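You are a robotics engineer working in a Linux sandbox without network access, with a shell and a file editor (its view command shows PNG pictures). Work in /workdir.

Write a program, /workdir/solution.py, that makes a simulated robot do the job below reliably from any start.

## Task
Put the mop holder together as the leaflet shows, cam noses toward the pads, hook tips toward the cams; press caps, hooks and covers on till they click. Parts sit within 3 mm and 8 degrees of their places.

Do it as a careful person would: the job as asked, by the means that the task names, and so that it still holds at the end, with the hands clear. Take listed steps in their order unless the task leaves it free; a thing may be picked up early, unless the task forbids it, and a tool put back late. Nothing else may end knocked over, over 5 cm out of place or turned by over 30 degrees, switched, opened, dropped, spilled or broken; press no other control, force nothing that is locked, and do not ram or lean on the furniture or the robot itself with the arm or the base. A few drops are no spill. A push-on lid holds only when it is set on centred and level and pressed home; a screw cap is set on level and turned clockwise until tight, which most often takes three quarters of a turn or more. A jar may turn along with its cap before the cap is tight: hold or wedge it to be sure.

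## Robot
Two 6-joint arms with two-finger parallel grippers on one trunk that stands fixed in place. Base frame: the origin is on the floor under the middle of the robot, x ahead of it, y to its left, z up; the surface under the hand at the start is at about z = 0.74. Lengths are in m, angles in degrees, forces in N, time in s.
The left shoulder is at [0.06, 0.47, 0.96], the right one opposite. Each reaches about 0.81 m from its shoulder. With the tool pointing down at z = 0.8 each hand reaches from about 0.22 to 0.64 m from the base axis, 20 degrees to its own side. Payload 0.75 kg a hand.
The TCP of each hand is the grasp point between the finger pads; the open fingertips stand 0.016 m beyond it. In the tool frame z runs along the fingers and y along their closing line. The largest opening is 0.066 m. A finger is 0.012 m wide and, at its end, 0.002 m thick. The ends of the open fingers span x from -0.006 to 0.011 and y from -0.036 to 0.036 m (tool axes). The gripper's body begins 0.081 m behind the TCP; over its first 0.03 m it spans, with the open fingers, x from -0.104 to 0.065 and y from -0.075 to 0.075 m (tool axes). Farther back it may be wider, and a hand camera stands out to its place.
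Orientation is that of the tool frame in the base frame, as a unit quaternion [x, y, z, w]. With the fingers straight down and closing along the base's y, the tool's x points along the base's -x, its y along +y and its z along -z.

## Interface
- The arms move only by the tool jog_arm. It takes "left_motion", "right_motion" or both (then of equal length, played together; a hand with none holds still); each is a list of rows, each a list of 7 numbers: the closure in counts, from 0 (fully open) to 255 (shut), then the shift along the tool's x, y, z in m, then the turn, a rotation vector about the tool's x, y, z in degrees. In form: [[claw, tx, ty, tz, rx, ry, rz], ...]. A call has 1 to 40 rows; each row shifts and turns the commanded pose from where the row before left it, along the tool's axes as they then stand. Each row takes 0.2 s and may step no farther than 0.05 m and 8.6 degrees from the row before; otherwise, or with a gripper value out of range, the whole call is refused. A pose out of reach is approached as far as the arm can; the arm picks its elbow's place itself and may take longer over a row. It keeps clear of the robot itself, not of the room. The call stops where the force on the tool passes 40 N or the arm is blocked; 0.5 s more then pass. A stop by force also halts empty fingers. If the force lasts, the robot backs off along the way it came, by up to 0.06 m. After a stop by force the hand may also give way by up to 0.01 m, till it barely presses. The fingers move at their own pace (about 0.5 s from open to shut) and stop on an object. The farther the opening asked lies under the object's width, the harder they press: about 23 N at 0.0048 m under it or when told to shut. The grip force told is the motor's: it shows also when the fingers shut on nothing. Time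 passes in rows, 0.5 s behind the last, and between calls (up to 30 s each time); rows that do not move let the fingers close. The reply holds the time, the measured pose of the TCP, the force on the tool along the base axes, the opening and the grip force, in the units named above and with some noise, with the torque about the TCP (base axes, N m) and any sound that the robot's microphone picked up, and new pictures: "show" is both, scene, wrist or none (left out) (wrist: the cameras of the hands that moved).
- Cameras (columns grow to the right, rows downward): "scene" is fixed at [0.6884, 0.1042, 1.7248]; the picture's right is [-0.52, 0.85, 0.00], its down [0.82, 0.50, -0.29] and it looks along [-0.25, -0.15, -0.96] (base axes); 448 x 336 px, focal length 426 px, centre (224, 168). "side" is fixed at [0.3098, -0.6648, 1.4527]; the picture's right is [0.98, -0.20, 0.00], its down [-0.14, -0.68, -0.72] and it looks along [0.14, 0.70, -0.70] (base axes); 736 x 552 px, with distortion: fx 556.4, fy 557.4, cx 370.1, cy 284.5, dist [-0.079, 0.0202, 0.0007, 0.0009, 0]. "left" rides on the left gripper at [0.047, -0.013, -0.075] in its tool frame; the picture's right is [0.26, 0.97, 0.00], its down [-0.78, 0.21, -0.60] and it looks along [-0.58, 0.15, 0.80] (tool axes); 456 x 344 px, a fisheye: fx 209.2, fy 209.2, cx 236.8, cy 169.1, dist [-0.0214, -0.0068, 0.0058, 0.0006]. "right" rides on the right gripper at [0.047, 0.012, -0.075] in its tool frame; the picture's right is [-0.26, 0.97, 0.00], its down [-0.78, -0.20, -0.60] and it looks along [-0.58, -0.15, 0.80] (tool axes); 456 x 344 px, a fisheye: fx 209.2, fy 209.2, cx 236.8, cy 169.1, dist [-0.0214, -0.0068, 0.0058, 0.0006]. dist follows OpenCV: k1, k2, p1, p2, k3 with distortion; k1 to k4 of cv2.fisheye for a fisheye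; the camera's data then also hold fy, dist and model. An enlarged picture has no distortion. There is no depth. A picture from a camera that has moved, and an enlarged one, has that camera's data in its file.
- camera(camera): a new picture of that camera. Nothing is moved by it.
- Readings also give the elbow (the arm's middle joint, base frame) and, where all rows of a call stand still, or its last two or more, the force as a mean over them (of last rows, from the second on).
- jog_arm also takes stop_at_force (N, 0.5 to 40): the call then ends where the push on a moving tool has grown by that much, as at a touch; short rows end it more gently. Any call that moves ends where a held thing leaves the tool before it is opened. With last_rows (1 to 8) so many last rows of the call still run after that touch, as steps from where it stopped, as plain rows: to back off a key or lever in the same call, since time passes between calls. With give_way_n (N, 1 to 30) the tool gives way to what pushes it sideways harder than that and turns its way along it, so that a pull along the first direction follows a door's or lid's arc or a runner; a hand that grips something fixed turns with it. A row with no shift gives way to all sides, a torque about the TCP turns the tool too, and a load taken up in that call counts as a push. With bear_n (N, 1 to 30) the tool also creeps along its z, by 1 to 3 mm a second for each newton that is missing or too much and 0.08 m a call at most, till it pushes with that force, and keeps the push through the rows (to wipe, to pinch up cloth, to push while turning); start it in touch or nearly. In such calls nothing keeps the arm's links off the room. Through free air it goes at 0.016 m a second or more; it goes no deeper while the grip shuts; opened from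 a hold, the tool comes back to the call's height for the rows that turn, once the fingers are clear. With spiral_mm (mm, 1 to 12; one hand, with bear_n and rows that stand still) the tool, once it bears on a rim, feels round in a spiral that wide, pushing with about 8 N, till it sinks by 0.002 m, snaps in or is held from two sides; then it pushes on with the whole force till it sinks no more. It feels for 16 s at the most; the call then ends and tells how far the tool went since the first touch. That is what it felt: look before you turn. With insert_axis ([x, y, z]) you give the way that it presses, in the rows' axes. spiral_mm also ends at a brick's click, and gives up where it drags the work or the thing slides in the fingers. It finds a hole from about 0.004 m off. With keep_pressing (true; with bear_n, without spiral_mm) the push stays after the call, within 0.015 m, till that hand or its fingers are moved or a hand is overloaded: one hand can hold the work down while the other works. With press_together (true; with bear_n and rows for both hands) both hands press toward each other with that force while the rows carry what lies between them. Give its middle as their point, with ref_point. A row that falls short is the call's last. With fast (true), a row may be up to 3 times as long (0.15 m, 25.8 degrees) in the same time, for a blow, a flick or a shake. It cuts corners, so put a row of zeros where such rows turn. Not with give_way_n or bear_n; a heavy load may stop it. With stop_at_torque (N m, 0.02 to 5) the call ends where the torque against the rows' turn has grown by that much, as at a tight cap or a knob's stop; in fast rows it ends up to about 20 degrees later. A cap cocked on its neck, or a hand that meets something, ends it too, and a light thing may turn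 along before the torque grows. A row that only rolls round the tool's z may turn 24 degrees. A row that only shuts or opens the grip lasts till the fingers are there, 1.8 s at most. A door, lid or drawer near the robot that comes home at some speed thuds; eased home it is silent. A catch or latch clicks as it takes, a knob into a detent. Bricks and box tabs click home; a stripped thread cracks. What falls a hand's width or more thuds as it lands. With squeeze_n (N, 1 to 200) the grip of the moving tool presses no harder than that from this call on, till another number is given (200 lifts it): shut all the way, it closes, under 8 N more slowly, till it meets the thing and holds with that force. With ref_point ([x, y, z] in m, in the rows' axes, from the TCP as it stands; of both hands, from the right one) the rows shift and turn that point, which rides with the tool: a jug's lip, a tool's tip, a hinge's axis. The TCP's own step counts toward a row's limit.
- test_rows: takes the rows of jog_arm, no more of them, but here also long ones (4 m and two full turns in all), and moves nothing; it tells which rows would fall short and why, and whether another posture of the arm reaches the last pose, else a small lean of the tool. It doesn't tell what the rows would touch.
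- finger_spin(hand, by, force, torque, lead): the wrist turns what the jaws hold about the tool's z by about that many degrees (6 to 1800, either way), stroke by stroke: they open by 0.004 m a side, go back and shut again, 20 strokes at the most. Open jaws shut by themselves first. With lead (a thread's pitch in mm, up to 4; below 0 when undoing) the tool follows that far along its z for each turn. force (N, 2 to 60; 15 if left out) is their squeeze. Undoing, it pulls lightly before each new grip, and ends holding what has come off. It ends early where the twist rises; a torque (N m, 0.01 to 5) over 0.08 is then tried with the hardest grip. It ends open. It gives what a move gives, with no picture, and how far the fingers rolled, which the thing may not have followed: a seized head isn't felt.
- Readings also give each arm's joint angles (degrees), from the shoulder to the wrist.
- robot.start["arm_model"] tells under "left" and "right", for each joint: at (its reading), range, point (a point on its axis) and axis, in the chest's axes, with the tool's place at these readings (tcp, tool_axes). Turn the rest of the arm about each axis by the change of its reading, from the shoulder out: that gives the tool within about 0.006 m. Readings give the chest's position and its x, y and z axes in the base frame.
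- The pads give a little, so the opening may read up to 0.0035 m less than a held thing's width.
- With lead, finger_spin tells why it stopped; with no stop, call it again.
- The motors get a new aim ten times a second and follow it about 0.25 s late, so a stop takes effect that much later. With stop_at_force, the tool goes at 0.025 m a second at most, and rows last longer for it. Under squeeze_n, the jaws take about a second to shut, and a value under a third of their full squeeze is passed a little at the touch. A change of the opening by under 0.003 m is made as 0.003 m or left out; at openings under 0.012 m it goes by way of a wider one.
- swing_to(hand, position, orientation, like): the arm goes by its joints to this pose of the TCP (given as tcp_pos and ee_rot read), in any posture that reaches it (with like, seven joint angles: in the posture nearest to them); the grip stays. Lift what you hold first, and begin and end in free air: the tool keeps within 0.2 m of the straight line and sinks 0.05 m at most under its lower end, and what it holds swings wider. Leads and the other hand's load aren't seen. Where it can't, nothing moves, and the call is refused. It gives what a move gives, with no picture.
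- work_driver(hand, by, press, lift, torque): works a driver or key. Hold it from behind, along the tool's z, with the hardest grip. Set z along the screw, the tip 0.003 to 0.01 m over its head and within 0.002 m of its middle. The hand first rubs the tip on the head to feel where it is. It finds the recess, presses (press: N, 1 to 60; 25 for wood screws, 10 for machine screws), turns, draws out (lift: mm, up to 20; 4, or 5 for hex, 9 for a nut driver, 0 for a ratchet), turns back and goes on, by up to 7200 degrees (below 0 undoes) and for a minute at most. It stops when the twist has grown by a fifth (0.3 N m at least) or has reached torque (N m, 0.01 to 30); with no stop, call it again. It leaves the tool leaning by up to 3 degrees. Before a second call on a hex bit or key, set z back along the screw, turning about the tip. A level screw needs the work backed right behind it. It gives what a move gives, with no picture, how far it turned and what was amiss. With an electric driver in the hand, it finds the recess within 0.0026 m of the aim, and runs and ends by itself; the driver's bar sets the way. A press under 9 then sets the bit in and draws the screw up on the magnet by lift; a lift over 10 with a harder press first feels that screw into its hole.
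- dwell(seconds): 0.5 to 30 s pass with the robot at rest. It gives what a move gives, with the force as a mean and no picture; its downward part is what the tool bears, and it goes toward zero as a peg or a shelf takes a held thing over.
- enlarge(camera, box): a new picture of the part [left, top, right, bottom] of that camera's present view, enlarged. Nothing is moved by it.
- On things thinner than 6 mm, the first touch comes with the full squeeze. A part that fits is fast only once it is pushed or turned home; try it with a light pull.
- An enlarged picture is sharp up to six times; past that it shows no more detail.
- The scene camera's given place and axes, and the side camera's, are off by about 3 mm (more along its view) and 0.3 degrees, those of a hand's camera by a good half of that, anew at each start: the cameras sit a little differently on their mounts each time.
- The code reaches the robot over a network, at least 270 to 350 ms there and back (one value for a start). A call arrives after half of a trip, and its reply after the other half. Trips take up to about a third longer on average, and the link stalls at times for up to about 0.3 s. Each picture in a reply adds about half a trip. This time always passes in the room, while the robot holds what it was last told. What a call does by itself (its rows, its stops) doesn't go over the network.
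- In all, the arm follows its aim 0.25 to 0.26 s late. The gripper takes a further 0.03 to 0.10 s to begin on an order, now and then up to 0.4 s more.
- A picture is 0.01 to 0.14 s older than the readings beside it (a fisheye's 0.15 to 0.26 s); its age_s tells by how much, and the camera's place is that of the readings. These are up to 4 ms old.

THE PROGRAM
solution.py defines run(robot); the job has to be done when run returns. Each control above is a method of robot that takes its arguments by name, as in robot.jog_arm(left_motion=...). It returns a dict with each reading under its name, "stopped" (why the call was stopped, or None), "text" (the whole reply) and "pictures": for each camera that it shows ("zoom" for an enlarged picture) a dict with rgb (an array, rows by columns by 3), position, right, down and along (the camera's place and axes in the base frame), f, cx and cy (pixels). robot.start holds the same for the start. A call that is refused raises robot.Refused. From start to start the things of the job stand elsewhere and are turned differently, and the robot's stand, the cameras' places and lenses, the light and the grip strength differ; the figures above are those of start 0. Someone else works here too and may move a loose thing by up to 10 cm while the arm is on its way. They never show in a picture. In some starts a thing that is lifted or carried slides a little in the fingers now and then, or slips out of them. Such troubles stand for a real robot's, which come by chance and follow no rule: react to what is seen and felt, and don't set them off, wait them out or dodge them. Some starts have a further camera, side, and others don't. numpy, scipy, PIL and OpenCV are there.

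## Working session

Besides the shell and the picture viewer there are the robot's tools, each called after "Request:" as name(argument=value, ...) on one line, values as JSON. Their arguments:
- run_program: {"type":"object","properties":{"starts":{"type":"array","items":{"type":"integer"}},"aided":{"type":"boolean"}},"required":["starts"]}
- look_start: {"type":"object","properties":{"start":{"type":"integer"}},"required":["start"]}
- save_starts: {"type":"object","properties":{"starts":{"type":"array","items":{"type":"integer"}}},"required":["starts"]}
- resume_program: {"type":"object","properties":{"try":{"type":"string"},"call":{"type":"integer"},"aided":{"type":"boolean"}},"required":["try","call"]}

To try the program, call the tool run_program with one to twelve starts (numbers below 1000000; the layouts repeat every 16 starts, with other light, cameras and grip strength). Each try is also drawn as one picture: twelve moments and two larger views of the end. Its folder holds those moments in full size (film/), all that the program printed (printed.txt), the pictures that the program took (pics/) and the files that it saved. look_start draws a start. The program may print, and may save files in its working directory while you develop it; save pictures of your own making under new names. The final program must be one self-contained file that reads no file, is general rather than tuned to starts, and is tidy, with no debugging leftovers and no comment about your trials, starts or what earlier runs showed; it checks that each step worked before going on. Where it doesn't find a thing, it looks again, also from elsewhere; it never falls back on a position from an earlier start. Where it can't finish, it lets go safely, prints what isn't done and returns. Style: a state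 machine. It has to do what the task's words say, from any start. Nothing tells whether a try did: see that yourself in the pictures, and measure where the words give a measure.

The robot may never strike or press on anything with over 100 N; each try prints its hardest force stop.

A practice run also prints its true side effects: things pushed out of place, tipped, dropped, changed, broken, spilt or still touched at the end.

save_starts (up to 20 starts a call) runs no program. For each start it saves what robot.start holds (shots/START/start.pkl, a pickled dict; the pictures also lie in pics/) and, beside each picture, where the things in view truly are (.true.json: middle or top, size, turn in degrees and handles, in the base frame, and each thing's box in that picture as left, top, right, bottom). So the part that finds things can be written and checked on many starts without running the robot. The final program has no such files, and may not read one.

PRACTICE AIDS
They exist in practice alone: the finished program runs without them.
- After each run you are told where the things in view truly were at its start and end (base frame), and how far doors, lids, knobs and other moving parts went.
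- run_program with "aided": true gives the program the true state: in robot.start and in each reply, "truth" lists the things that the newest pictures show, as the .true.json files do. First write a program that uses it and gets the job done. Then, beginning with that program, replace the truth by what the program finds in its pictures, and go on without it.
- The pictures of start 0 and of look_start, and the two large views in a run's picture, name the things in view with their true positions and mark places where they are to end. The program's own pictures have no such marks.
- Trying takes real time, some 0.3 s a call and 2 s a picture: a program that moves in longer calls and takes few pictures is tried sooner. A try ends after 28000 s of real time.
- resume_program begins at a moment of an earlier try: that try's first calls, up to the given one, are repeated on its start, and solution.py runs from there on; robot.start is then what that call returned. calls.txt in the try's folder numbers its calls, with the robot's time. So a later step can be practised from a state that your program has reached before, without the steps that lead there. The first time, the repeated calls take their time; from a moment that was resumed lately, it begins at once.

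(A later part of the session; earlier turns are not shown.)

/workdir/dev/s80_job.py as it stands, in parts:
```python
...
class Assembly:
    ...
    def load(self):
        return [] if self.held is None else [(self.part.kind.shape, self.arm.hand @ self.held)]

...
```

View /workdir/runs/040_start22018/film.png

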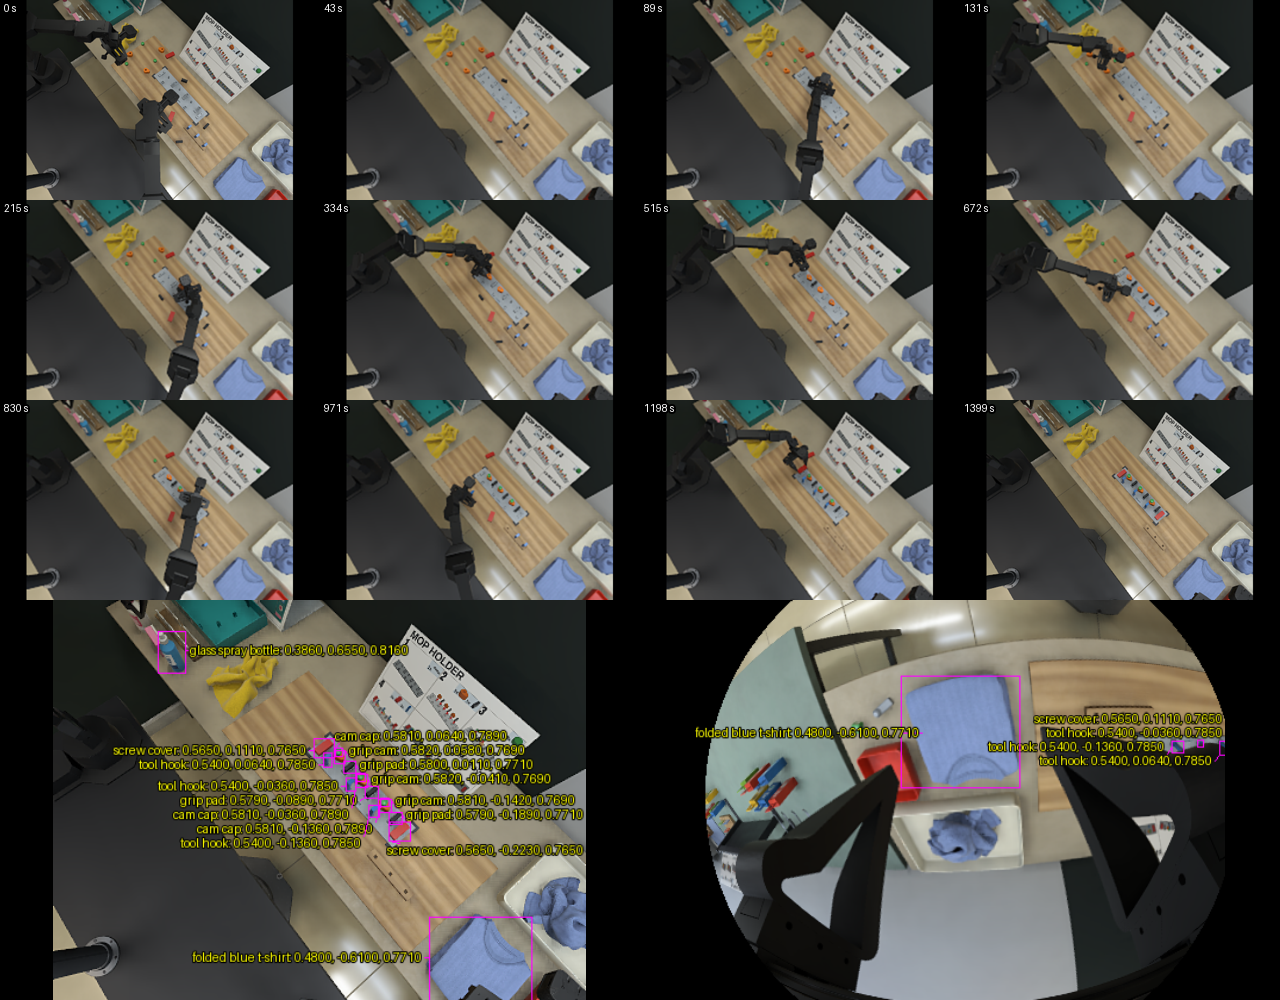

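Request:
run_program(starts=[32108,33117,34126,35135,36146,37156,38170,39179])

```text
start 32108: the program ran to its end; ended at 1150 s after 768 calls; force stops 0; side effects: none; picture: runs/041_start32108/film.png
truly, at the start (base frame, m): grip cam middle [0.563, 0.237, 0.761], turned 75.0 degrees; grip pad middle [0.408, -0.518, 0.763], turned -110.0 degrees; grip cam middle [0.44, 0.22, 0.761], turned 152.0 degrees; grip pad middle [0.546, -0.265, 0.763], turned -23.0 degrees; grip cam middle [0.541, 0.151, 0.761], turned -21.0 degrees; grip pad middle [0.421, -0.394, 0.763], turned 68.0 degrees; cam cap middle [0.35, 0.287, 0.756], turned 144.0 degrees; cam cap middle [0.417, 0.16, 0.756], turned -45.0 degrees; cam cap middle [0.27, 0.092, 0.756], turned 129.0 degrees; tool hook middle [0.37, -0.285, 0.782], turned -90.0 degrees; tool hook middle [0.37, -0.345, 0.782], turned -90.0 degrees; tool hook middle [0.37, -0.405, 0.782], turned -90.0 degrees; screw cover middle [0.314, 0.214, 0.756], turned 58.0 degrees; screw cover middle [0.578, -0.052, 0.756], turned -15.0 degrees; mop holder work board middle [0.435, -0.105, 0.751], turned -90.0 degrees; holder rail middle [0.465, -0.105, 0.769], turned -90.0 degrees
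truly, at the end (base frame, m): grip cam middle [0.481, 0.008, 0.769], turned -92.0 degrees; grip pad middle [0.478, -0.239, 0.771], turned -90.0 degrees; grip cam middle [0.481, -0.091, 0.769], turned -90.0 degrees; grip pad middle [0.48, -0.038, 0.771], turned 90.0 degrees; grip cam middle [0.481, -0.191, 0.769], turned -90.0 degrees; grip pad middle [0.479, -0.139, 0.771], turned 90.0 degrees; cam cap middle [0.481, 0.014, 0.789], turned 24.0 degrees; cam cap middle [0.481, -0.186, 0.789], turned -95.0 degrees; cam cap middle [0.481, -0.086, 0.789], turned -66.0 degrees; tool hook middle [0.44, 0.015, 0.785], turned -91.0 degrees; tool hook middle [0.44, -0.085, 0.785], turned -90.0 degrees; tool hook middle [0.44, -0.185, 0.785], turned -90.0 degrees; screw cover middle [0.464, -0.273, 0.765], turned 89.0 degrees; screw cover middle [0.466, 0.061, 0.765], turned -91.0 degrees; glass spray bottle middle [0.286, 0.605, 0.816], turned -78.0 degrees; short divider middle [0.379, 0.644, 0.765], turned -90.0 degrees

start 33117: the program ran to its end; ended at 1158 s after 799 calls; force stops 0; side effects: none; picture: runs/041_start33117/film.png
truly, at the start (base frame, m): grip cam middle [0.411, 0.315, 0.761], turned -159.0 degrees; grip pad middle [0.403, -0.098, 0.763], turned -74.0 degrees; grip cam middle [0.603, 0.42, 0.761], turned -68.0 degrees; grip pad middle [0.399, -0.333, 0.763], turned 103.0 degrees; grip cam middle [0.486, 0.417, 0.761], turned 60.0 degrees; grip pad middle [0.606, -0.181, 0.763], turned -7.0 degrees; cam cap middle [0.52, 0.33, 0.756], turned -10.0 degrees; cam cap middle [0.625, 0.369, 0.756], turned 28.0 degrees; cam cap middle [0.367, 0.368, 0.756], turned 176.0 degrees; tool hook middle [0.42, -0.135, 0.782],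 turned -90.0 degrees; tool hook middle [0.42, -0.195, 0.782], turned -90.0 degrees; tool hook middle [0.42, -0.255, 0.782], turned -90.0 degrees; screw cover middle [0.377, 0.202, 0.756], turned 49.0 degrees; screw cover middle [0.419, 0.018, 0.756], turned -161.0 degrees; mop holder work board middle [0.485, 0.045, 0.751], turned -90.0 degrees; holder rail middle [0.515, 0.045, 0.769], turned -90.0 degrees
truly, at the end (base frame, m): grip cam middle [0.53, -0.04, 0.769], turned -90.0 degrees; grip pad middle [0.528, -0.088, 0.771], turned 90.0 degrees; grip cam middle [0.531, 0.16, 0.769], turned -93.0 degrees; grip pad middle [0.528, 0.112, 0.771], turned 90.0 degrees; grip cam middle [0.53, 0.059, 0.769], turned -89.0 degrees; grip pad middle [0.528, 0.012, 0.771], turned 90.0 degrees; cam cap middle [0.53, 0.065, 0.789], turned -41.0 degrees; cam cap middle [0.53, -0.035, 0.789], turned 27.0 degrees; cam cap middle [0.53, 0.165, 0.789], turned 139.0 degrees; tool hook middle [0.489, 0.165, 0.785], turned -90.0 degrees; tool hook middle [0.489, -0.035, 0.785], turned -91.0 degrees; tool hook middle [0.489, 0.065, 0.785], turned -91.0 degrees; screw cover middle [0.514, 0.212, 0.765], turned 90.0 degrees; screw cover middle [0.514, -0.122, 0.765], turned -89.0 degrees; folded blue t-shirt middle [0.43, -0.51, 0.771], turned -89.0 degrees; folded blue t-shirt middle [0.44, -0.506, 0.75], turned -91.0 degrees

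start 34126: the program ran to its end; ended at 1052 s after 706 calls; force stops 0; side effects: none; picture: runs/041_start34126/film.png
truly, at the start (base frame, m): grip cam middle [0.554, 0.232, 0.761], turned 177.0 degrees; grip pad middle [0.526, -0.421, 0.763], turned -8.0 degrees; grip cam middle [0.545, 0.176, 0.761], turned 132.0 degrees; grip pad middle [0.325, -0.293, 0.763], turned 90.0 degrees; grip cam middle [0.408, 0.243, 0.761], turned -163.0 degrees; grip pad middle [0.324, -0.365, 0.763], turned -41.0 degrees; cam cap middle [0.414, 0.161, 0.756], turned 107.0 degrees; cam cap middle [0.441, 0.301, 0.756], turned 96.0 degrees; cam cap middle [0.304, 0.248, 0.756], turned -169.0 degrees; tool hook middle [0.37, -0.285, 0.782], turned -90.0 degrees; tool hook middle [0.37, -0.345, 0.782], turned -90.0 degrees; tool hook middle [0.37, -0.405, 0.782], turned -90.0 degrees; screw cover middle [0.35, 0.113, 0.756], turned 14.0 degrees; screw cover middle [0.374, -0.202, 0.756], turned -85.0 degrees; mop holder work board middle [0.435, -0.105, 0.751], turned -90.0 degrees; holder rail middle [0.465, -0.105, 0.769], turned -90.0 degrees
truly, at the end (base frame, m): grip cam middle [0.48, -0.192, 0.769], turned -91.0 degrees; grip pad middle [0.479, -0.039, 0.771], turned 90.0 degrees; grip cam middle [0.481, -0.092, 0.769], turned -90.0 degrees; grip pad middle [0.479, -0.139, 0.771], turned -90.0 degrees; grip cam middle [0.482, 0.008, 0.769], turned -91.0 degrees; grip pad middle [0.478, -0.239, 0.771], turned -90.0 degrees; cam cap middle [0.481, -0.186, 0.789], turned 58.0 degrees; cam cap middle [0.481, -0.086, 0.789], turned -42.0 degrees; cam cap middle [0.482, 0.014, 0.789], turned 114.0 degrees; tool hook middle [0.441, 0.014,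 0.785], turned -90.0 degrees; tool hook middle [0.44, -0.086, 0.785], turned -90.0 degrees; tool hook middle [0.44, -0.186, 0.785], turned -90.0 degrees; screw cover middle [0.466, 0.061, 0.765], turned -90.0 degrees; screw cover middle [0.464, -0.273, 0.765], turned -91.0 degrees; glass spray bottle middle [0.286, 0.605, 0.816], turned -78.0 degrees; short divider middle [0.379, 0.644, 0.765], turned -90.0 degrees

start 35135: the program ran to its end; ended at 1129 s after 745 calls; force stops 0; side effects: none; picture: runs/041_start35135/film.png
truly, at the start (base frame, m): grip cam middle [0.474, 0.361, 0.761], turned -9.0 degrees; grip pad middle [0.396, -0.056, 0.763], turned -12.0 degrees; grip cam middle [0.415, 0.361, 0.761], turned 149.0 degrees; grip pad middle [0.609, -0.373, 0.763], turned -19.0 degrees; grip cam middle [0.601, 0.337, 0.761], turned -176.0 degrees; grip pad middle [0.462, -0.346, 0.763], turned -122.0 degrees; cam cap middle [0.489, 0.255, 0.756], turned 162.0 degrees; cam cap middle [0.403, 0.237, 0.756], turned -157.0 degrees; cam cap middle [0.354, 0.176, 0.756], turned -70.0 degrees; tool hook middle [0.42, -0.185, 0.782], turned -90.0 degrees; tool hook middle [0.42, -0.245, 0.782], turned -90.0 degrees; tool hook middle [0.42, -0.305, 0.782], turned -90.0 degrees; screw cover middle [0.333, 0.129, 0.756], turned -74.0 degrees; screw cover middle [0.634, 0.065, 0.756], turned 161.0 degrees; mop holder work board middle [0.485, -0.005, 0.751], turned -90.0 degrees; holder rail middle [0.515, -0.005, 0.769], turned -90.0 degrees
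truly, at the end (base frame, m): grip cam middle [0.53, 0.11, 0.769], turned -90.0 degrees; grip pad middle [0.528, 0.063, 0.771], turned -90.0 degrees; grip cam middle [0.53, 0.011, 0.769], turned -92.0 degrees; grip pad middle [0.529, -0.037, 0.771], turned 90.0 degrees; grip cam middle [0.531, -0.089, 0.769], turned -90.0 degrees; grip pad middle [0.529, -0.137, 0.771], turned -90.0 degrees; cam cap middle [0.531, 0.016, 0.789], turned 105.0 degrees; cam cap middle [0.531, -0.084, 0.789], turned 169.0 degrees; cam cap middle [0.53, 0.116, 0.789], turned -57.0 degrees; tool hook middle [0.489, 0.116, 0.785], turned -90.0 degrees; tool hook middle [0.49, 0.016, 0.785], turned -89.0 degrees; tool hook middle [0.49, -0.084, 0.785], turned -90.0 degrees; screw cover middle [0.515, -0.171, 0.765], turned -90.0 degrees; screw cover middle [0.514, 0.163, 0.765], turned 90.0 degrees; folded blue t-shirt middle [0.43, -0.56, 0.771], turned -89.0 degrees; glass spray bottle middle [0.336, 0.705, 0.816], turned -78.0 degrees

start 36146: the program ran to its end; ended at 1466 s after 954 calls; force stops 0; side effects: none; picture: runs/041_start36146/film.png
truly, at the start (base frame, m): grip cam middle [0.494, 0.343, 0.761], turned 153.0 degrees; grip pad middle [0.64, -0.01, 0.763], turned 28.0 degrees; grip cam middle [0.506, 0.184, 0.761], turned -55.0 degrees; grip pad middle [0.381, -0.259, 0.763], turned 55.0 degrees; grip cam middle [0.669, 0.243, 0.761], turned 121.0 degrees; grip pad middle [0.551, -0.29, 0.763], turned 95.0 degrees; cam cap middle [0.592, 0.21, 0.756], turned -29.0 degrees; cam cap middle [0.608, 0.357, 0.756], turned 41.0 degrees; cam cap middle [0.441, 0.305, 0.756], turned -122.0 degrees; tool hook middle [0.47, -0.235, 0.782],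 turned -90.0 degrees; tool hook middle [0.47, -0.295, 0.782], turned -90.0 degrees; tool hook middle [0.47, -0.355, 0.782], turned -90.0 degrees; screw cover middle [0.689, 0.18, 0.756], turned 78.0 degrees; screw cover middle [0.439, -0.126, 0.756], turned 119.0 degrees; mop holder work board middle [0.535, -0.055, 0.751], turned -90.0 degrees; holder rail middle [0.565, -0.055, 0.769], turned -90.0 degrees
truly, at the end (base frame, m): grip cam middle [0.582, -0.14, 0.769], turned -89.0 degrees; grip pad middle [0.579, 0.013, 0.771], turned 90.0 degrees; grip cam middle [0.582, -0.04, 0.769], turned -89.0 degrees; grip pad middle [0.579, -0.087, 0.771], turned 90.0 degrees; grip cam middle [0.581, 0.061, 0.769], turned -91.0 degrees; grip pad middle [0.579, -0.187, 0.771], turned 90.0 degrees; cam cap middle [0.581, -0.134, 0.789], turned -78.0 degrees; cam cap middle [0.581, 0.066, 0.789], turned -79.0 degrees; cam cap middle [0.581, -0.034, 0.789], turned 173.0 degrees; tool hook middle [0.54, 0.066, 0.785], turned -89.0 degrees; tool hook middle [0.54, -0.034, 0.785], turned -90.0 degrees; tool hook middle [0.54, -0.134, 0.785], turned -90.0 degrees; screw cover middle [0.565, -0.221, 0.765], turned 90.0 degrees; screw cover middle [0.565, 0.113, 0.765], turned 90.0 degrees; glass spray bottle middle [0.386, 0.655, 0.816], turned -78.0 degrees; folded blue t-shirt middle [0.48, -0.61, 0.771], turned -89.0 degrees

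start 37156: the program ran to its end; ended at 1344 s after 895 calls; force stops 0; side effects: none; picture: runs/041_start37156/film.png
truly, at the start (base frame, m): grip cam middle [0.6, 0.213, 0.761], turned -171.0 degrees; grip pad middle [0.534, -0.356, 0.763], turned -126.0 degrees; grip cam middle [0.519, 0.333, 0.761], turned -101.0 degrees; grip pad middle [0.421, -0.372, 0.763], turned 167.0 degrees; grip cam middle [0.452, 0.289, 0.761], turned 34.0 degrees; grip pad middle [0.462, -0.16, 0.763], turned -173.0 degrees; cam cap middle [0.675, 0.272, 0.756], turned -2.0 degrees; cam cap middle [0.658, 0.32, 0.756], turned -176.0 degrees; cam cap middle [0.643, 0.171, 0.756], turned -101.0 degrees; tool hook middle [0.47, -0.235, 0.782], turned -90.0 degrees; tool hook middle [0.47, -0.295, 0.782], turned -90.0 degrees; tool hook middle [0.47, -0.355, 0.782], turned -90.0 degrees; screw cover middle [0.358, 0.043, 0.756], turned 126.0 degrees; screw cover middle [0.455, -0.111, 0.756], turned 95.0 degrees; mop holder work board middle [0.535, -0.055, 0.751], turned -90.0 degrees; holder rail middle [0.565, -0.055, 0.769], turned -90.0 degrees
truly, at the end (base frame, m): grip cam middle [0.58, -0.141, 0.769], turned -88.0 degrees; grip pad middle [0.579, -0.088, 0.771], turned 90.0 degrees; grip cam middle [0.581, 0.059, 0.769], turned -92.0 degrees; grip pad middle [0.579, 0.012, 0.771], turned 90.0 degrees; grip cam middle [0.581, -0.04, 0.769], turned -88.0 degrees; grip pad middle [0.578, -0.188, 0.771], turned 90.0 degrees; cam cap middle [0.58, -0.035, 0.789], turned -61.0 degrees; cam cap middle [0.58, -0.135, 0.789], turned 75.0 degrees; cam cap middle [0.58, 0.065, 0.789], turned -103.0 degrees; tool hook middle [0.539, 0.065, 0.785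], turned -89.0 degrees; tool hook middle [0.539, -0.035, 0.785], turned -90.0 degrees; tool hook middle [0.539, -0.135, 0.785], turned -91.0 degrees; screw cover middle [0.564, 0.112, 0.765], turned -90.0 degrees; screw cover middle [0.565, -0.222, 0.765], turned 90.0 degrees; glass spray bottle middle [0.386, 0.655, 0.816], turned -78.0 degrees; folded blue t-shirt middle [0.48, -0.61, 0.771], turned -89.0 degrees

start 38170: the program ran to its end; ended at 1314 s after 824 calls; force stops 1, the hardest at 40 N; side effects: none; picture: runs/041_start38170/film.png
truly, at the start (base frame, m): grip cam middle [0.654, 0.288, 0.761], turned 150.0 degrees; grip pad middle [0.373, -0.165, 0.763], turned -144.0 degrees; grip cam middle [0.493, 0.347, 0.761], turned 135.0 degrees; grip pad middle [0.392, -0.334, 0.763], turned -108.0 degrees; grip cam middle [0.534, 0.181, 0.761], turned -52.0 degrees; grip pad middle [0.43, -0.17, 0.763], turned -17.0 degrees; cam cap middle [0.599, 0.26, 0.756], turned 23.0 degrees; cam cap middle [0.639, 0.337, 0.756], turned 14.0 degrees; cam cap middle [0.352, 0.073, 0.752], turned 44.0 degrees; tool hook middle [0.47, -0.235, 0.782], turned -90.0 degrees; tool hook middle [0.47, -0.295, 0.782], turned -90.0 degrees; tool hook middle [0.47, -0.355, 0.782], turned -90.0 degrees; screw cover middle [0.416, 0.124, 0.756], turned -30.0 degrees; screw cover middle [0.4, 0.017, 0.756], turned -163.0 degrees; mop holder work board middle [0.535, -0.055, 0.751], turned -90.0 degrees; holder rail middle [0.565, -0.055, 0.769], turned -90.0 degrees
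truly, at the end (base frame, m): grip cam middle [0.58, 0.06, 0.769], turned -92.0 degrees; grip pad middle [0.578, 0.013, 0.771], turned -90.0 degrees; grip cam middle [0.58, -0.14, 0.769], turned -90.0 degrees; grip pad middle [0.578, -0.188, 0.771], turned -91.0 degrees; grip cam middle [0.581, -0.04, 0.769], turned -89.0 degrees; grip pad middle [0.578, -0.088, 0.771], turned 89.0 degrees; cam cap middle [0.58, 0.066, 0.789], turned -12.0 degrees; cam cap middle [0.58, -0.134, 0.789], turned -123.0 degrees; cam cap middle [0.58, -0.034, 0.789], turned -72.0 degrees; tool hook middle [0.539, 0.066, 0.785], turned -90.0 degrees; tool hook middle [0.539, -0.034, 0.785], turned -91.0 degrees; tool hook middle [0.539, -0.134, 0.785], turned -90.0 degrees; screw cover middle [0.564, -0.221, 0.765], turned -90.0 degrees; screw cover middle [0.564, 0.113, 0.765], turned 89.0 degrees; glass spray bottle middle [0.386, 0.655, 0.816], turned -78.0 degrees; folded blue t-shirt middle [0.48, -0.609, 0.771], turned -89.0 degrees

start 39179: the program ran to its end; ended at 1157 s after 768 calls; force stops 0; side effects: none; picture: runs/041_start39179/film.png
truly, at the start (base frame, m): grip cam middle [0.407, 0.308, 0.761], turned -90.0 degrees; grip pad middle [0.615, -0.233, 0.763], turned -106.0 degrees; grip cam middle [0.626, 0.251, 0.761], turned -131.0 degrees; grip pad middle [0.613, -0.398, 0.763], turned -14.0 degrees; grip cam middle [0.45, 0.24, 0.761], turned 56.0 degrees; grip pad middle [0.283, -0.17, 0.746], turned 153.0 degrees; cam cap middle [0.521, 0.239, 0.756], turned -19.0 degrees; cam cap middle [0.634, 0.184, 0.756], turned -19.0 degrees; cam cap middle [0.618, 0.125, 0.756], turned 34.0 degrees; tool hook middle [0.42, -0.235, 0.782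], turned -90.0 degrees; tool hook middle [0.42, -0.295, 0.782], turned -90.0 degrees; tool hook middle [0.42, -0.355, 0.782], turned -90.0 degrees; screw cover middle [0.324, 0.088, 0.756], turned -67.0 degrees; screw cover middle [0.359, 0.0, 0.756], turned -25.0 degrees; mop holder work board middle [0.485, -0.055, 0.751], turned -90.0 degrees; holder rail middle [0.515, -0.055, 0.769], turned -90.0 degrees
truly, at the end (base frame, m): grip cam middle [0.532, -0.142, 0.769], turned -89.0 degrees; grip pad middle [0.529, 0.011, 0.771], turned -90.0 degrees; grip cam middle [0.531, 0.059, 0.769], turned -89.0 degrees; grip pad middle [0.53, -0.089, 0.771], turned 90.0 degrees; grip cam middle [0.532, -0.042, 0.769], turned -92.0 degrees; grip pad middle [0.53, -0.189, 0.771], turned -90.0 degrees; cam cap middle [0.532, -0.136, 0.789], turned -69.0 degrees; cam cap middle [0.532, 0.064, 0.789], turned -32.0 degrees; cam cap middle [0.532, -0.036, 0.789], turned 32.0 degrees; tool hook middle [0.491, -0.036, 0.785], turned -90.0 degrees; tool hook middle [0.491, -0.136, 0.785], turned -91.0 degrees; tool hook middle [0.491, 0.064, 0.785], turned -90.0 degrees; screw cover middle [0.516, -0.223, 0.765], turned -90.0 degrees; screw cover middle [0.515, 0.111, 0.765], turned -90.0 degrees; glass spray bottle middle [0.336, 0.655, 0.816], turned -78.0 degrees; folded blue t-shirt middle [0.43, -0.61, 0.771], turned -89.0 degrees
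```

```bash
cd /workdir && md5sum solution.py && wc -c runs/041_*/printed.txt | tail -1; ls runs/041_start38170 runs/041_start38170/film | head -30; ls runs/041_start38170/pics | wc -l; head -3 runs/041_start38170/calls.txt; awk '{$1="";$2="";print}' runs/041_start38170/calls.txt | sort | uniq -c
```

```text
fd6f80d74a0fbcbaf74e526924eff4e3  solution.py
0 total
runs/041_start38170:
calls.txt
film
film.png
pics
printed.txt
solution.py

runs/041_start38170/film:
00_0s.png
01_44s.png
02_79s.png
03_129s.png
04_198s.png
05_310s.png
06_430s.png
07_593s.png
08_739s.png
09_918s.png
10_1081s.png
11_1314s.png
232
1 4.0 s jog_arm
2 8.1 s jog_arm
3 8.5 s camera
      1   s camera
    111   s enlarge
    712   s jog_arm
```

```bash
cd /workdir && cat > /tmp/m4.py <<'E'
import sys, glob, os, json, numpy as np, cv2
run=sys.argv[1]
calls=[l.split() for l in open(f'runs/{run}/calls.txt')]
en=[(int(c[0]),float(c[1])) for c in calls if c[3]=='enlarge']
fs=sorted(glob.glob(f'runs/{run}/pics/*_zoom.png'), key=lambda f:int(os.path.basename(f).split('_')[0]))
print(len(en),len(fs))
tiles=[]
for (c,t),f in list(zip(en,fs))[11:]:
    im=cv2.resize(cv2.imread(f),(150,150),interpolation=cv2.INTER_AREA); cv2.putText(im,str(c),(2,13),0,0.45,(0,255,255),1); tiles.append(im)
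while len(tiles)%10: tiles.append(0*tiles[0])
cv2.imwrite('/tmp/b.png',np.vstack([np.hstack(tiles[i:i+10]) for i in range(0,len(tiles),10)]))
E
python3 /tmp/m4.py 041_start38170
```

```text
111 111
```

View /tmp/b.png

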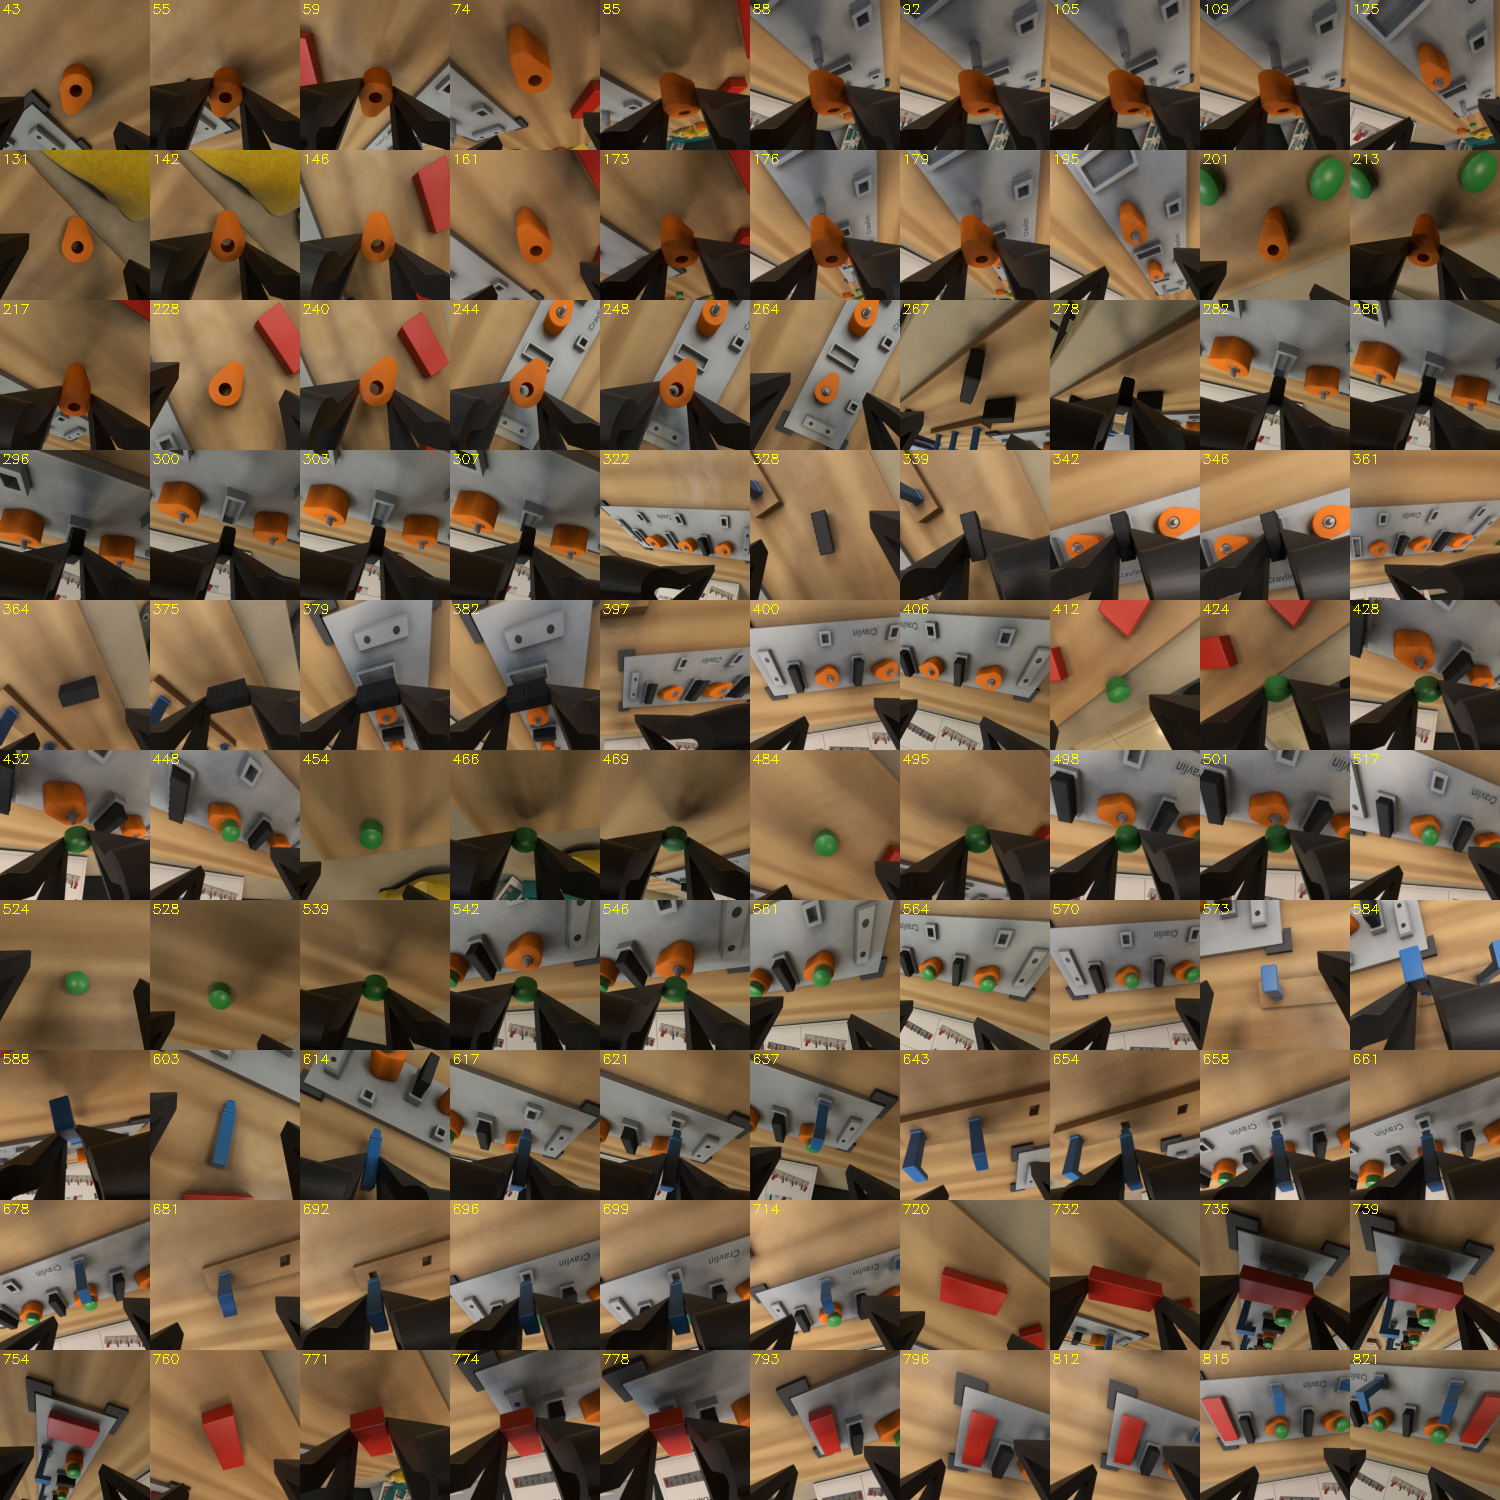

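```bash
cd /workdir && cmp solution.py dev/bak40/solution.py && cat > solution.py <<'E'
def run(robot):
    print(robot.start.get("stopped"))
    print(robot.start["text"][:1500])
    robot.enlarge(camera="right", box=[150, 100, 330, 280])
E
sed -n 285,297p runs/041_start38170/calls.txt
```

```text
285 446.6 s jog_arm
286 447.0 s enlarge
287 448.6 s jog_arm
288 449.8 s jog_arm
289 450.9 s jog_arm
290 452.1 s jog_arm
291 453.2 s jog_arm
292 454.4 s jog_arm
293 455.6 s jog_arm
294 456.8 s jog_arm
295 458.3 s jog_arm
296 458.6 s enlarge
297 460.3 s jog_arm
```

Request:
resume_program(try="041_start38170", call=293)

```text
start 38170: the program ran to its end; ended at 456 s after 1 calls; force stops 0; side effects: mh pad is still touched; mh pad does not stay where it was left; picture: runs/042_start38170/film.png
truly, at the start (base frame, m): grip cam middle [0.654, 0.288, 0.761], turned 150.0 degrees; grip pad middle [0.373, -0.165, 0.763], turned -144.0 degrees; grip cam middle [0.493, 0.347, 0.761], turned 135.0 degrees; grip pad middle [0.392, -0.334, 0.763], turned -108.0 degrees; grip cam middle [0.534, 0.181, 0.761], turned -52.0 degrees; grip pad middle [0.43, -0.17, 0.763], turned -17.0 degrees; cam cap middle [0.599, 0.26, 0.756], turned 23.0 degrees; cam cap middle [0.639, 0.337, 0.756], turned 14.0 degrees; cam cap middle [0.352, 0.073, 0.752], turned 44.0 degrees; tool hook middle [0.47, -0.235, 0.782], turned -90.0 degrees; tool hook middle [0.47, -0.295, 0.782], turned -90.0 degrees; tool hook middle [0.47, -0.355, 0.782], turned -90.0 degrees; screw cover middle [0.416, 0.124, 0.756], turned -30.0 degrees; screw cover middle [0.4, 0.017, 0.756], turned -163.0 degrees; mop holder work board middle [0.535, -0.055, 0.751], turned -90.0 degrees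; holder rail middle [0.565, -0.055, 0.769], turned -90.0 degrees
truly, at the end (base frame, m): grip cam middle [0.581, 0.06, 0.769], turned -92.0 degrees; grip pad middle [0.579, 0.012, 0.778], turned -89.0 degrees; grip cam middle [0.581, -0.141, 0.769], turned -90.0 degrees; grip pad middle [0.392, -0.334, 0.763], turned -108.0 degrees; grip cam middle [0.581, -0.04, 0.769], turned -89.0 degrees; grip pad middle [0.43, -0.17, 0.763], turned -17.0 degrees; cam cap middle [0.599, 0.26, 0.756], turned 23.0 degrees; cam cap middle [0.639, 0.337, 0.756], turned 14.0 degrees; cam cap middle [0.352, 0.073, 0.752], turned 44.0 degrees; tool hook middle [0.47, -0.235, 0.782], turned -90.0 degrees; tool hook middle [0.47, -0.295, 0.782], turned -90.0 degrees; tool hook middle [0.47, -0.355, 0.782], turned -90.0 degrees; screw cover middle [0.416, 0.124, 0.756], turned -30.0 degrees; screw cover middle [0.4, 0.017, 0.756], turned -163.0 degrees; holder rail middle [0.565, -0.055, 0.769], turned -90.0 degrees; mop holder work board middle [0.535, -0.055, 0.751], turned -90.0 degrees
None
clock: 455.6
left_tcp_pos: [0.5579, 0.0088, 0.7982]
left_ee_rot: [0.015, 0.918, 0.012, 0.395]
left_contact_force: [-11.3, 13.2, 6.9]
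left_torque: [-0.09, -0.11, -0.09]
left_finger_gap: 0.0103
left_finger_force: 31.4
left_joint angles: [52.7, 65.5, 0.0, 42.9, -48.4, 51.2, 75.5]
left_elbow: [0.2401, 0.2329, 1.0301]
right_tcp_pos: [0.35, -0.5474, 1.1047]
right_ee_rot: [-0.002, 1.0, -0.009, 0.019]
right_contact_force: [-4.0, 1.2, -5.3]
right_torque: [-0.03, -0.23, 0.05]
right_finger_gap: 0.0656
right_finger_force: 0.1
right_joint angles: [-14.7, -12.3, 0.0, 94.9, -0.4, 95.0, -15.0]
right_elbow: [0.0541, -0.469, 1.2659]
left joints allow a turn about the tool's z of: [250.0, -100.0]
chest position: [-0.0002, -0.0001, 0.96]
chest axes: [[1.0, 0.0, 0.0002], [0.0, 1.0, -0.0001], [-0.0002, 0.0001, 1.0]]
```

```bash
cd /workdir && cp dev/bak40/solution.py solution.py && md5sum solution.py; d=$(ls -d runs/* | tail -1); echo $d; cat $d/printed.txt; ls $d/pics | sort -n | tail -4
```

```text
fd6f80d74a0fbcbaf74e526924eff4e3  solution.py
runs/042_start38170
None
clock: 455.6
left_tcp_pos: [0.5579, 0.0088, 0.7982]
left_ee_rot: [0.015, 0.918, 0.012, 0.395]
left_contact_force: [-11.3, 13.2, 6.9]
left_torque: [-0.09, -0.11, -0.09]
left_finger_gap: 0.0103
left_finger_force: 31.4
left_joint angles: [52.7, 65.5, 0.0, 42.9, -48.4, 51.2, 75.5]
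left_elbow: [0.2401, 0.2329, 1.0301]
right_tcp_pos: [0.35, -0.5474, 1.1047]
right_ee_rot: [-0.002, 1.0, -0.009, 0.019]
right_contact_force: [-4.0, 1.2, -5.3]
right_torque: [-0.03, -0.23, 0.05]
right_finger_gap: 0.0656
right_finger_force: 0.1
right_joint angles: [-14.7, -12.3, 0.0, 94.9, -0.4, 95.0, -15.0]
right_elbow: [0.0541, -0.469, 1.2659]
left joints allow a turn about the tool's z of: [250.0, -100.0]
chest position: [-0.0002, -0.0001, 0.96]
chest axes: [[1.0, 0.0, 0.0002], [0.0, 1.0, -0.0001], [-0.0002, 0.0001, 1.0]]
339_zoom.json
339_zoom.png
```

```bash
cd /workdir && python3 - <<'E'
c=[l.split() for l in open('runs/041_start38170/calls.txt')]
t={int(x[0]):float(x[1]) for x in c}
for a,b in ((92,105),(109,125),(179,195),(248,264),(286,296),(296,307),(307,322),(346,361),(382,397),(432,448),(501,517),(546,561),(588,603),(621,637),(661,678),(699,714),(739,754),(778,793),(796,812)):
    print(a,' '.join(f'{t[i]-t[i-1]:.1f}' for i in range(a+1,b)))
E
```

```text
92 1.6 1.1 1.2 1.1 1.1 1.2 1.2 1.4 1.3 1.5 1.2 1.9
109 1.7 1.1 1.1 1.2 1.2 1.1 1.1 1.2 1.3 1.7 1.4 2.2 1.2 2.1 1.7
179 1.7 1.3 1.2 1.0 1.1 1.1 1.2 1.3 1.5 1.6 1.2 2.1 1.3 2.2 1.3
248 1.8 1.0 1.1 1.2 1.1 1.2 1.1 1.4 1.3 1.7 1.3 1.3 1.3 2.0 1.3
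286 1.6 1.2 1.1 1.2 1.1 1.2 1.2 1.2 1.5
296 1.7 1.0 1.6 0.4 2.5 1.1 0.4 1.7 1.1 1.0
307 1.6 1.1 1.2 1.1 1.1 1.1 1.1 1.8 1.5 1.3 1.4 2.1 2.5 1.2
346 1.6 1.1 1.1 1.2 1.1 1.2 1.1 1.4 1.5 1.1 1.3 2.1 5.7 1.1
382 1.8 1.1 1.0 1.2 1.3 1.0 1.2 1.5 1.3 1.2 1.3 2.0 3.5 1.1
432 1.9 1.1 1.2 1.2 1.1 1.1 1.1 1.7 1.5 1.5 2.5 1.8 1.4 1.8 1.3
501 1.6 1.3 1.1 1.1 1.1 1.2 1.1 1.4 1.4 1.2 2.5 1.3 1.2 2.0 1.3
546 1.6 1.1 1.0 1.2 1.0 1.1 1.1 1.6 1.5 1.9 2.1 1.3 2.1 1.5
588 1.7 1.1 1.0 1.2 1.1 1.1 1.3 1.3 2.1 2.8 5.8 1.1 5.8 1.1
621 1.8 1.1 1.0 1.2 1.1 1.2 1.1 1.7 1.3 1.3 2.5 1.7 1.2 2.1 1.3
661 1.7 1.0 1.2 1.1 1.3 1.1 1.0 1.8 1.3 1.2 1.3 2.8 1.3 1.4 2.1 1.3
699 1.8 1.1 1.1 1.0 1.1 1.0 1.2 1.4 1.3 1.4 1.3 1.4 1.9 1.3
739 1.8 1.2 1.2 1.1 1.0 1.1 1.2 1.7 1.4 1.6 1.2 1.2 1.9 1.1
778 1.9 1.1 1.2 1.1 1.0 1.1 1.1 1.4 1.4 1.5 1.5 1.3 2.0 1.3
796 1.8 1.1 1.2 1.2 1.2 1.0 1.1 1.5 1.3 1.3 1.3 2.4 1.3 1.7 1.5
```

```bash
cd /workdir && cat > solution.py <<'E'
def run(robot):
    print(robot.start.get("stopped"))
    print(robot.start["text"][:500])
E
```

```text
(no output)
```

Request:
resume_program(try="041_start38170", call=297)

```text
start 38170: the program ran to its end; ended at 460 s after 0 calls; force stops 1, the hardest at 40 N; side effects: mh pad is still touched; picture: runs/043_start38170/film.png
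truly, at the start (base frame, m): grip cam middle [0.654, 0.288, 0.761], turned 150.0 degrees; grip pad middle [0.373, -0.165, 0.763], turned -144.0 degrees; grip cam middle [0.493, 0.347, 0.761], turned 135.0 degrees; grip pad middle [0.392, -0.334, 0.763], turned -108.0 degrees; grip cam middle [0.534, 0.181, 0.761], turned -52.0 degrees; grip pad middle [0.43, -0.17, 0.763], turned -17.0 degrees; cam cap middle [0.599, 0.26, 0.756], turned 23.0 degrees; cam cap middle [0.639, 0.337, 0.756], turned 14.0 degrees; cam cap middle [0.352, 0.073, 0.752], turned 44.0 degrees; tool hook middle [0.47, -0.235, 0.782], turned -90.0 degrees; tool hook middle [0.47, -0.295, 0.782], turned -90.0 degrees; tool hook middle [0.47, -0.355, 0.782], turned -90.0 degrees; screw cover middle [0.416, 0.124, 0.756], turned -30.0 degrees; screw cover middle [0.4, 0.017, 0.756], turned -163.0 degrees; mop holder work board middle [0.535, -0.055, 0.751], turned -90.0 degrees; holder rail middle [0.565, -0.055, 0.769], turned -90.0 degrees
truly, at the end (base frame, m): grip cam middle [0.579, 0.061, 0.769], turned -92.0 degrees; grip pad middle [0.577, 0.014, 0.784], turned -90.0 degrees; grip cam middle [0.58, -0.139, 0.769], turned -90.0 degrees; grip pad middle [0.392, -0.334, 0.763], turned -108.0 degrees; grip cam middle [0.58, -0.039, 0.769], turned -89.0 degrees; grip pad middle [0.43, -0.17, 0.763], turned -17.0 degrees; cam cap middle [0.598, 0.261, 0.756], turned 23.0 degrees; cam cap middle [0.638, 0.338, 0.756], turned 14.0 degrees; cam cap middle [0.351, 0.072, 0.752], turned 44.0 degrees; tool hook middle [0.47, -0.235, 0.782], turned -90.0 degrees; tool hook middle [0.47, -0.295, 0.782], turned -90.0 degrees; tool hook middle [0.47, -0.355, 0.782], turned -90.0 degrees; screw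 cover middle [0.415, 0.124, 0.756], turned -30.0 degrees; screw cover middle [0.399, 0.017, 0.756], turned -163.0 degrees; holder rail middle [0.564, -0.053, 0.769], turned -90.0 degrees; mop holder work board middle [0.534, -0.054, 0.751], turned -90.0 degrees
stopped in row 2 (left hand): the force on the tool passed its limit at 40 N (the readings are from after the stop); the commanded pose is now the measured one
clock: 460.3
left_tcp_pos: [0.5551, 0.011, 0.8047]
left_ee_rot: [0.017, 0.92, 0.01, 0.391]
left_contact_force: [-8.8, 11.7, 2.7]
left_torque: [-0.13, -0.06, -0.16]
left_finger_gap: 0.0103
left_finger_force: 31.4
left_joint angles: [52.6, 63.5, 0.0, 45.3, -48.1, 50.7, 75.3]
left_elbow: [0.2391, 0.2349, 1.0401]
right_tcp_pos: [0.3501, -0.5474, 1.1047]
right_ee_rot: [-0.002, 1.0, -0.009, 0.019]
right_contact_force: [3.1, -0.5, 1.8]
right_torque: [0.05, 0.09, 0.05]
right_finger_gap: 0.0656
right_fin
```

```bash
cd /workdir && cp dev/bak40/solution.py solution.py && md5sum solution.py && python3 - <<'E'
import glob, os, json, numpy as np, cv2
run='041_start38170'
calls=[l.split() for l in open(f'runs/{run}/calls.txt')]
en=[int(c[0]) for c in calls if c[3]=='enlarge']
fs=sorted(glob.glob(f'runs/{run}/pics/*_zoom.png'), key=lambda f:int(os.path.basename(f).split('_')[0]))
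t=[]
for c,f in zip(en,fs):
    if c in (286,296,300):
        im=cv2.imread(f); cv2.putText(im,str(c),(2,16),0,0.6,(0,255,255),1); t.append(im); print(c,json.load(open(f[:-3]+'json'))['position'])
cv2.imwrite('/tmp/c.png',np.hstack(t))
E
```

```text
fd6f80d74a0fbcbaf74e526924eff4e3  solution.py
286 [0.4676, 0.0003, 0.8243]
296 [0.4678, -0.0001, 0.8181]
300 [0.4672, -0.0007, 0.8448]
```

View /tmp/c.png

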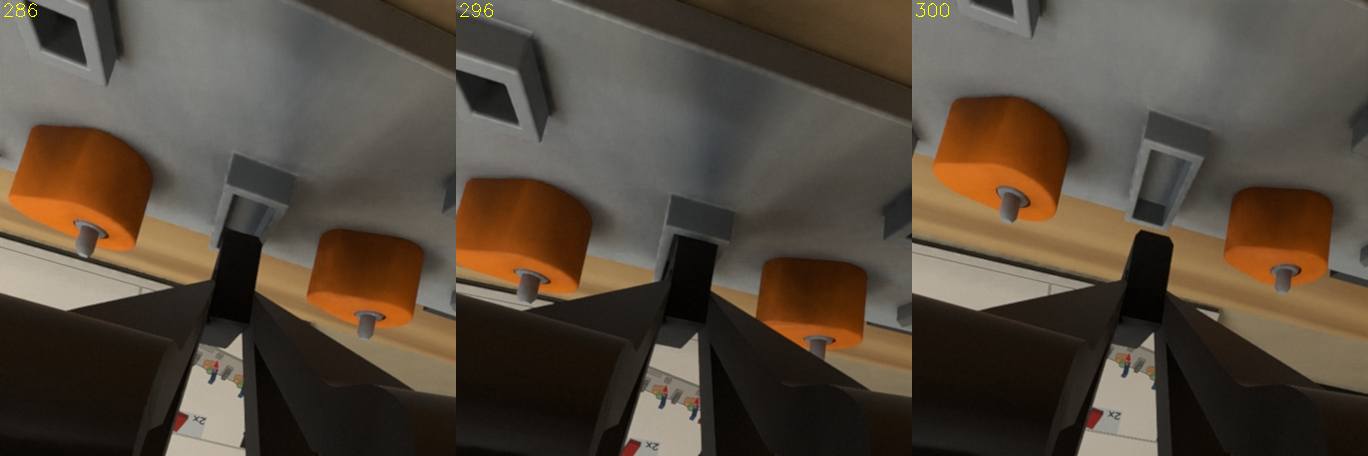

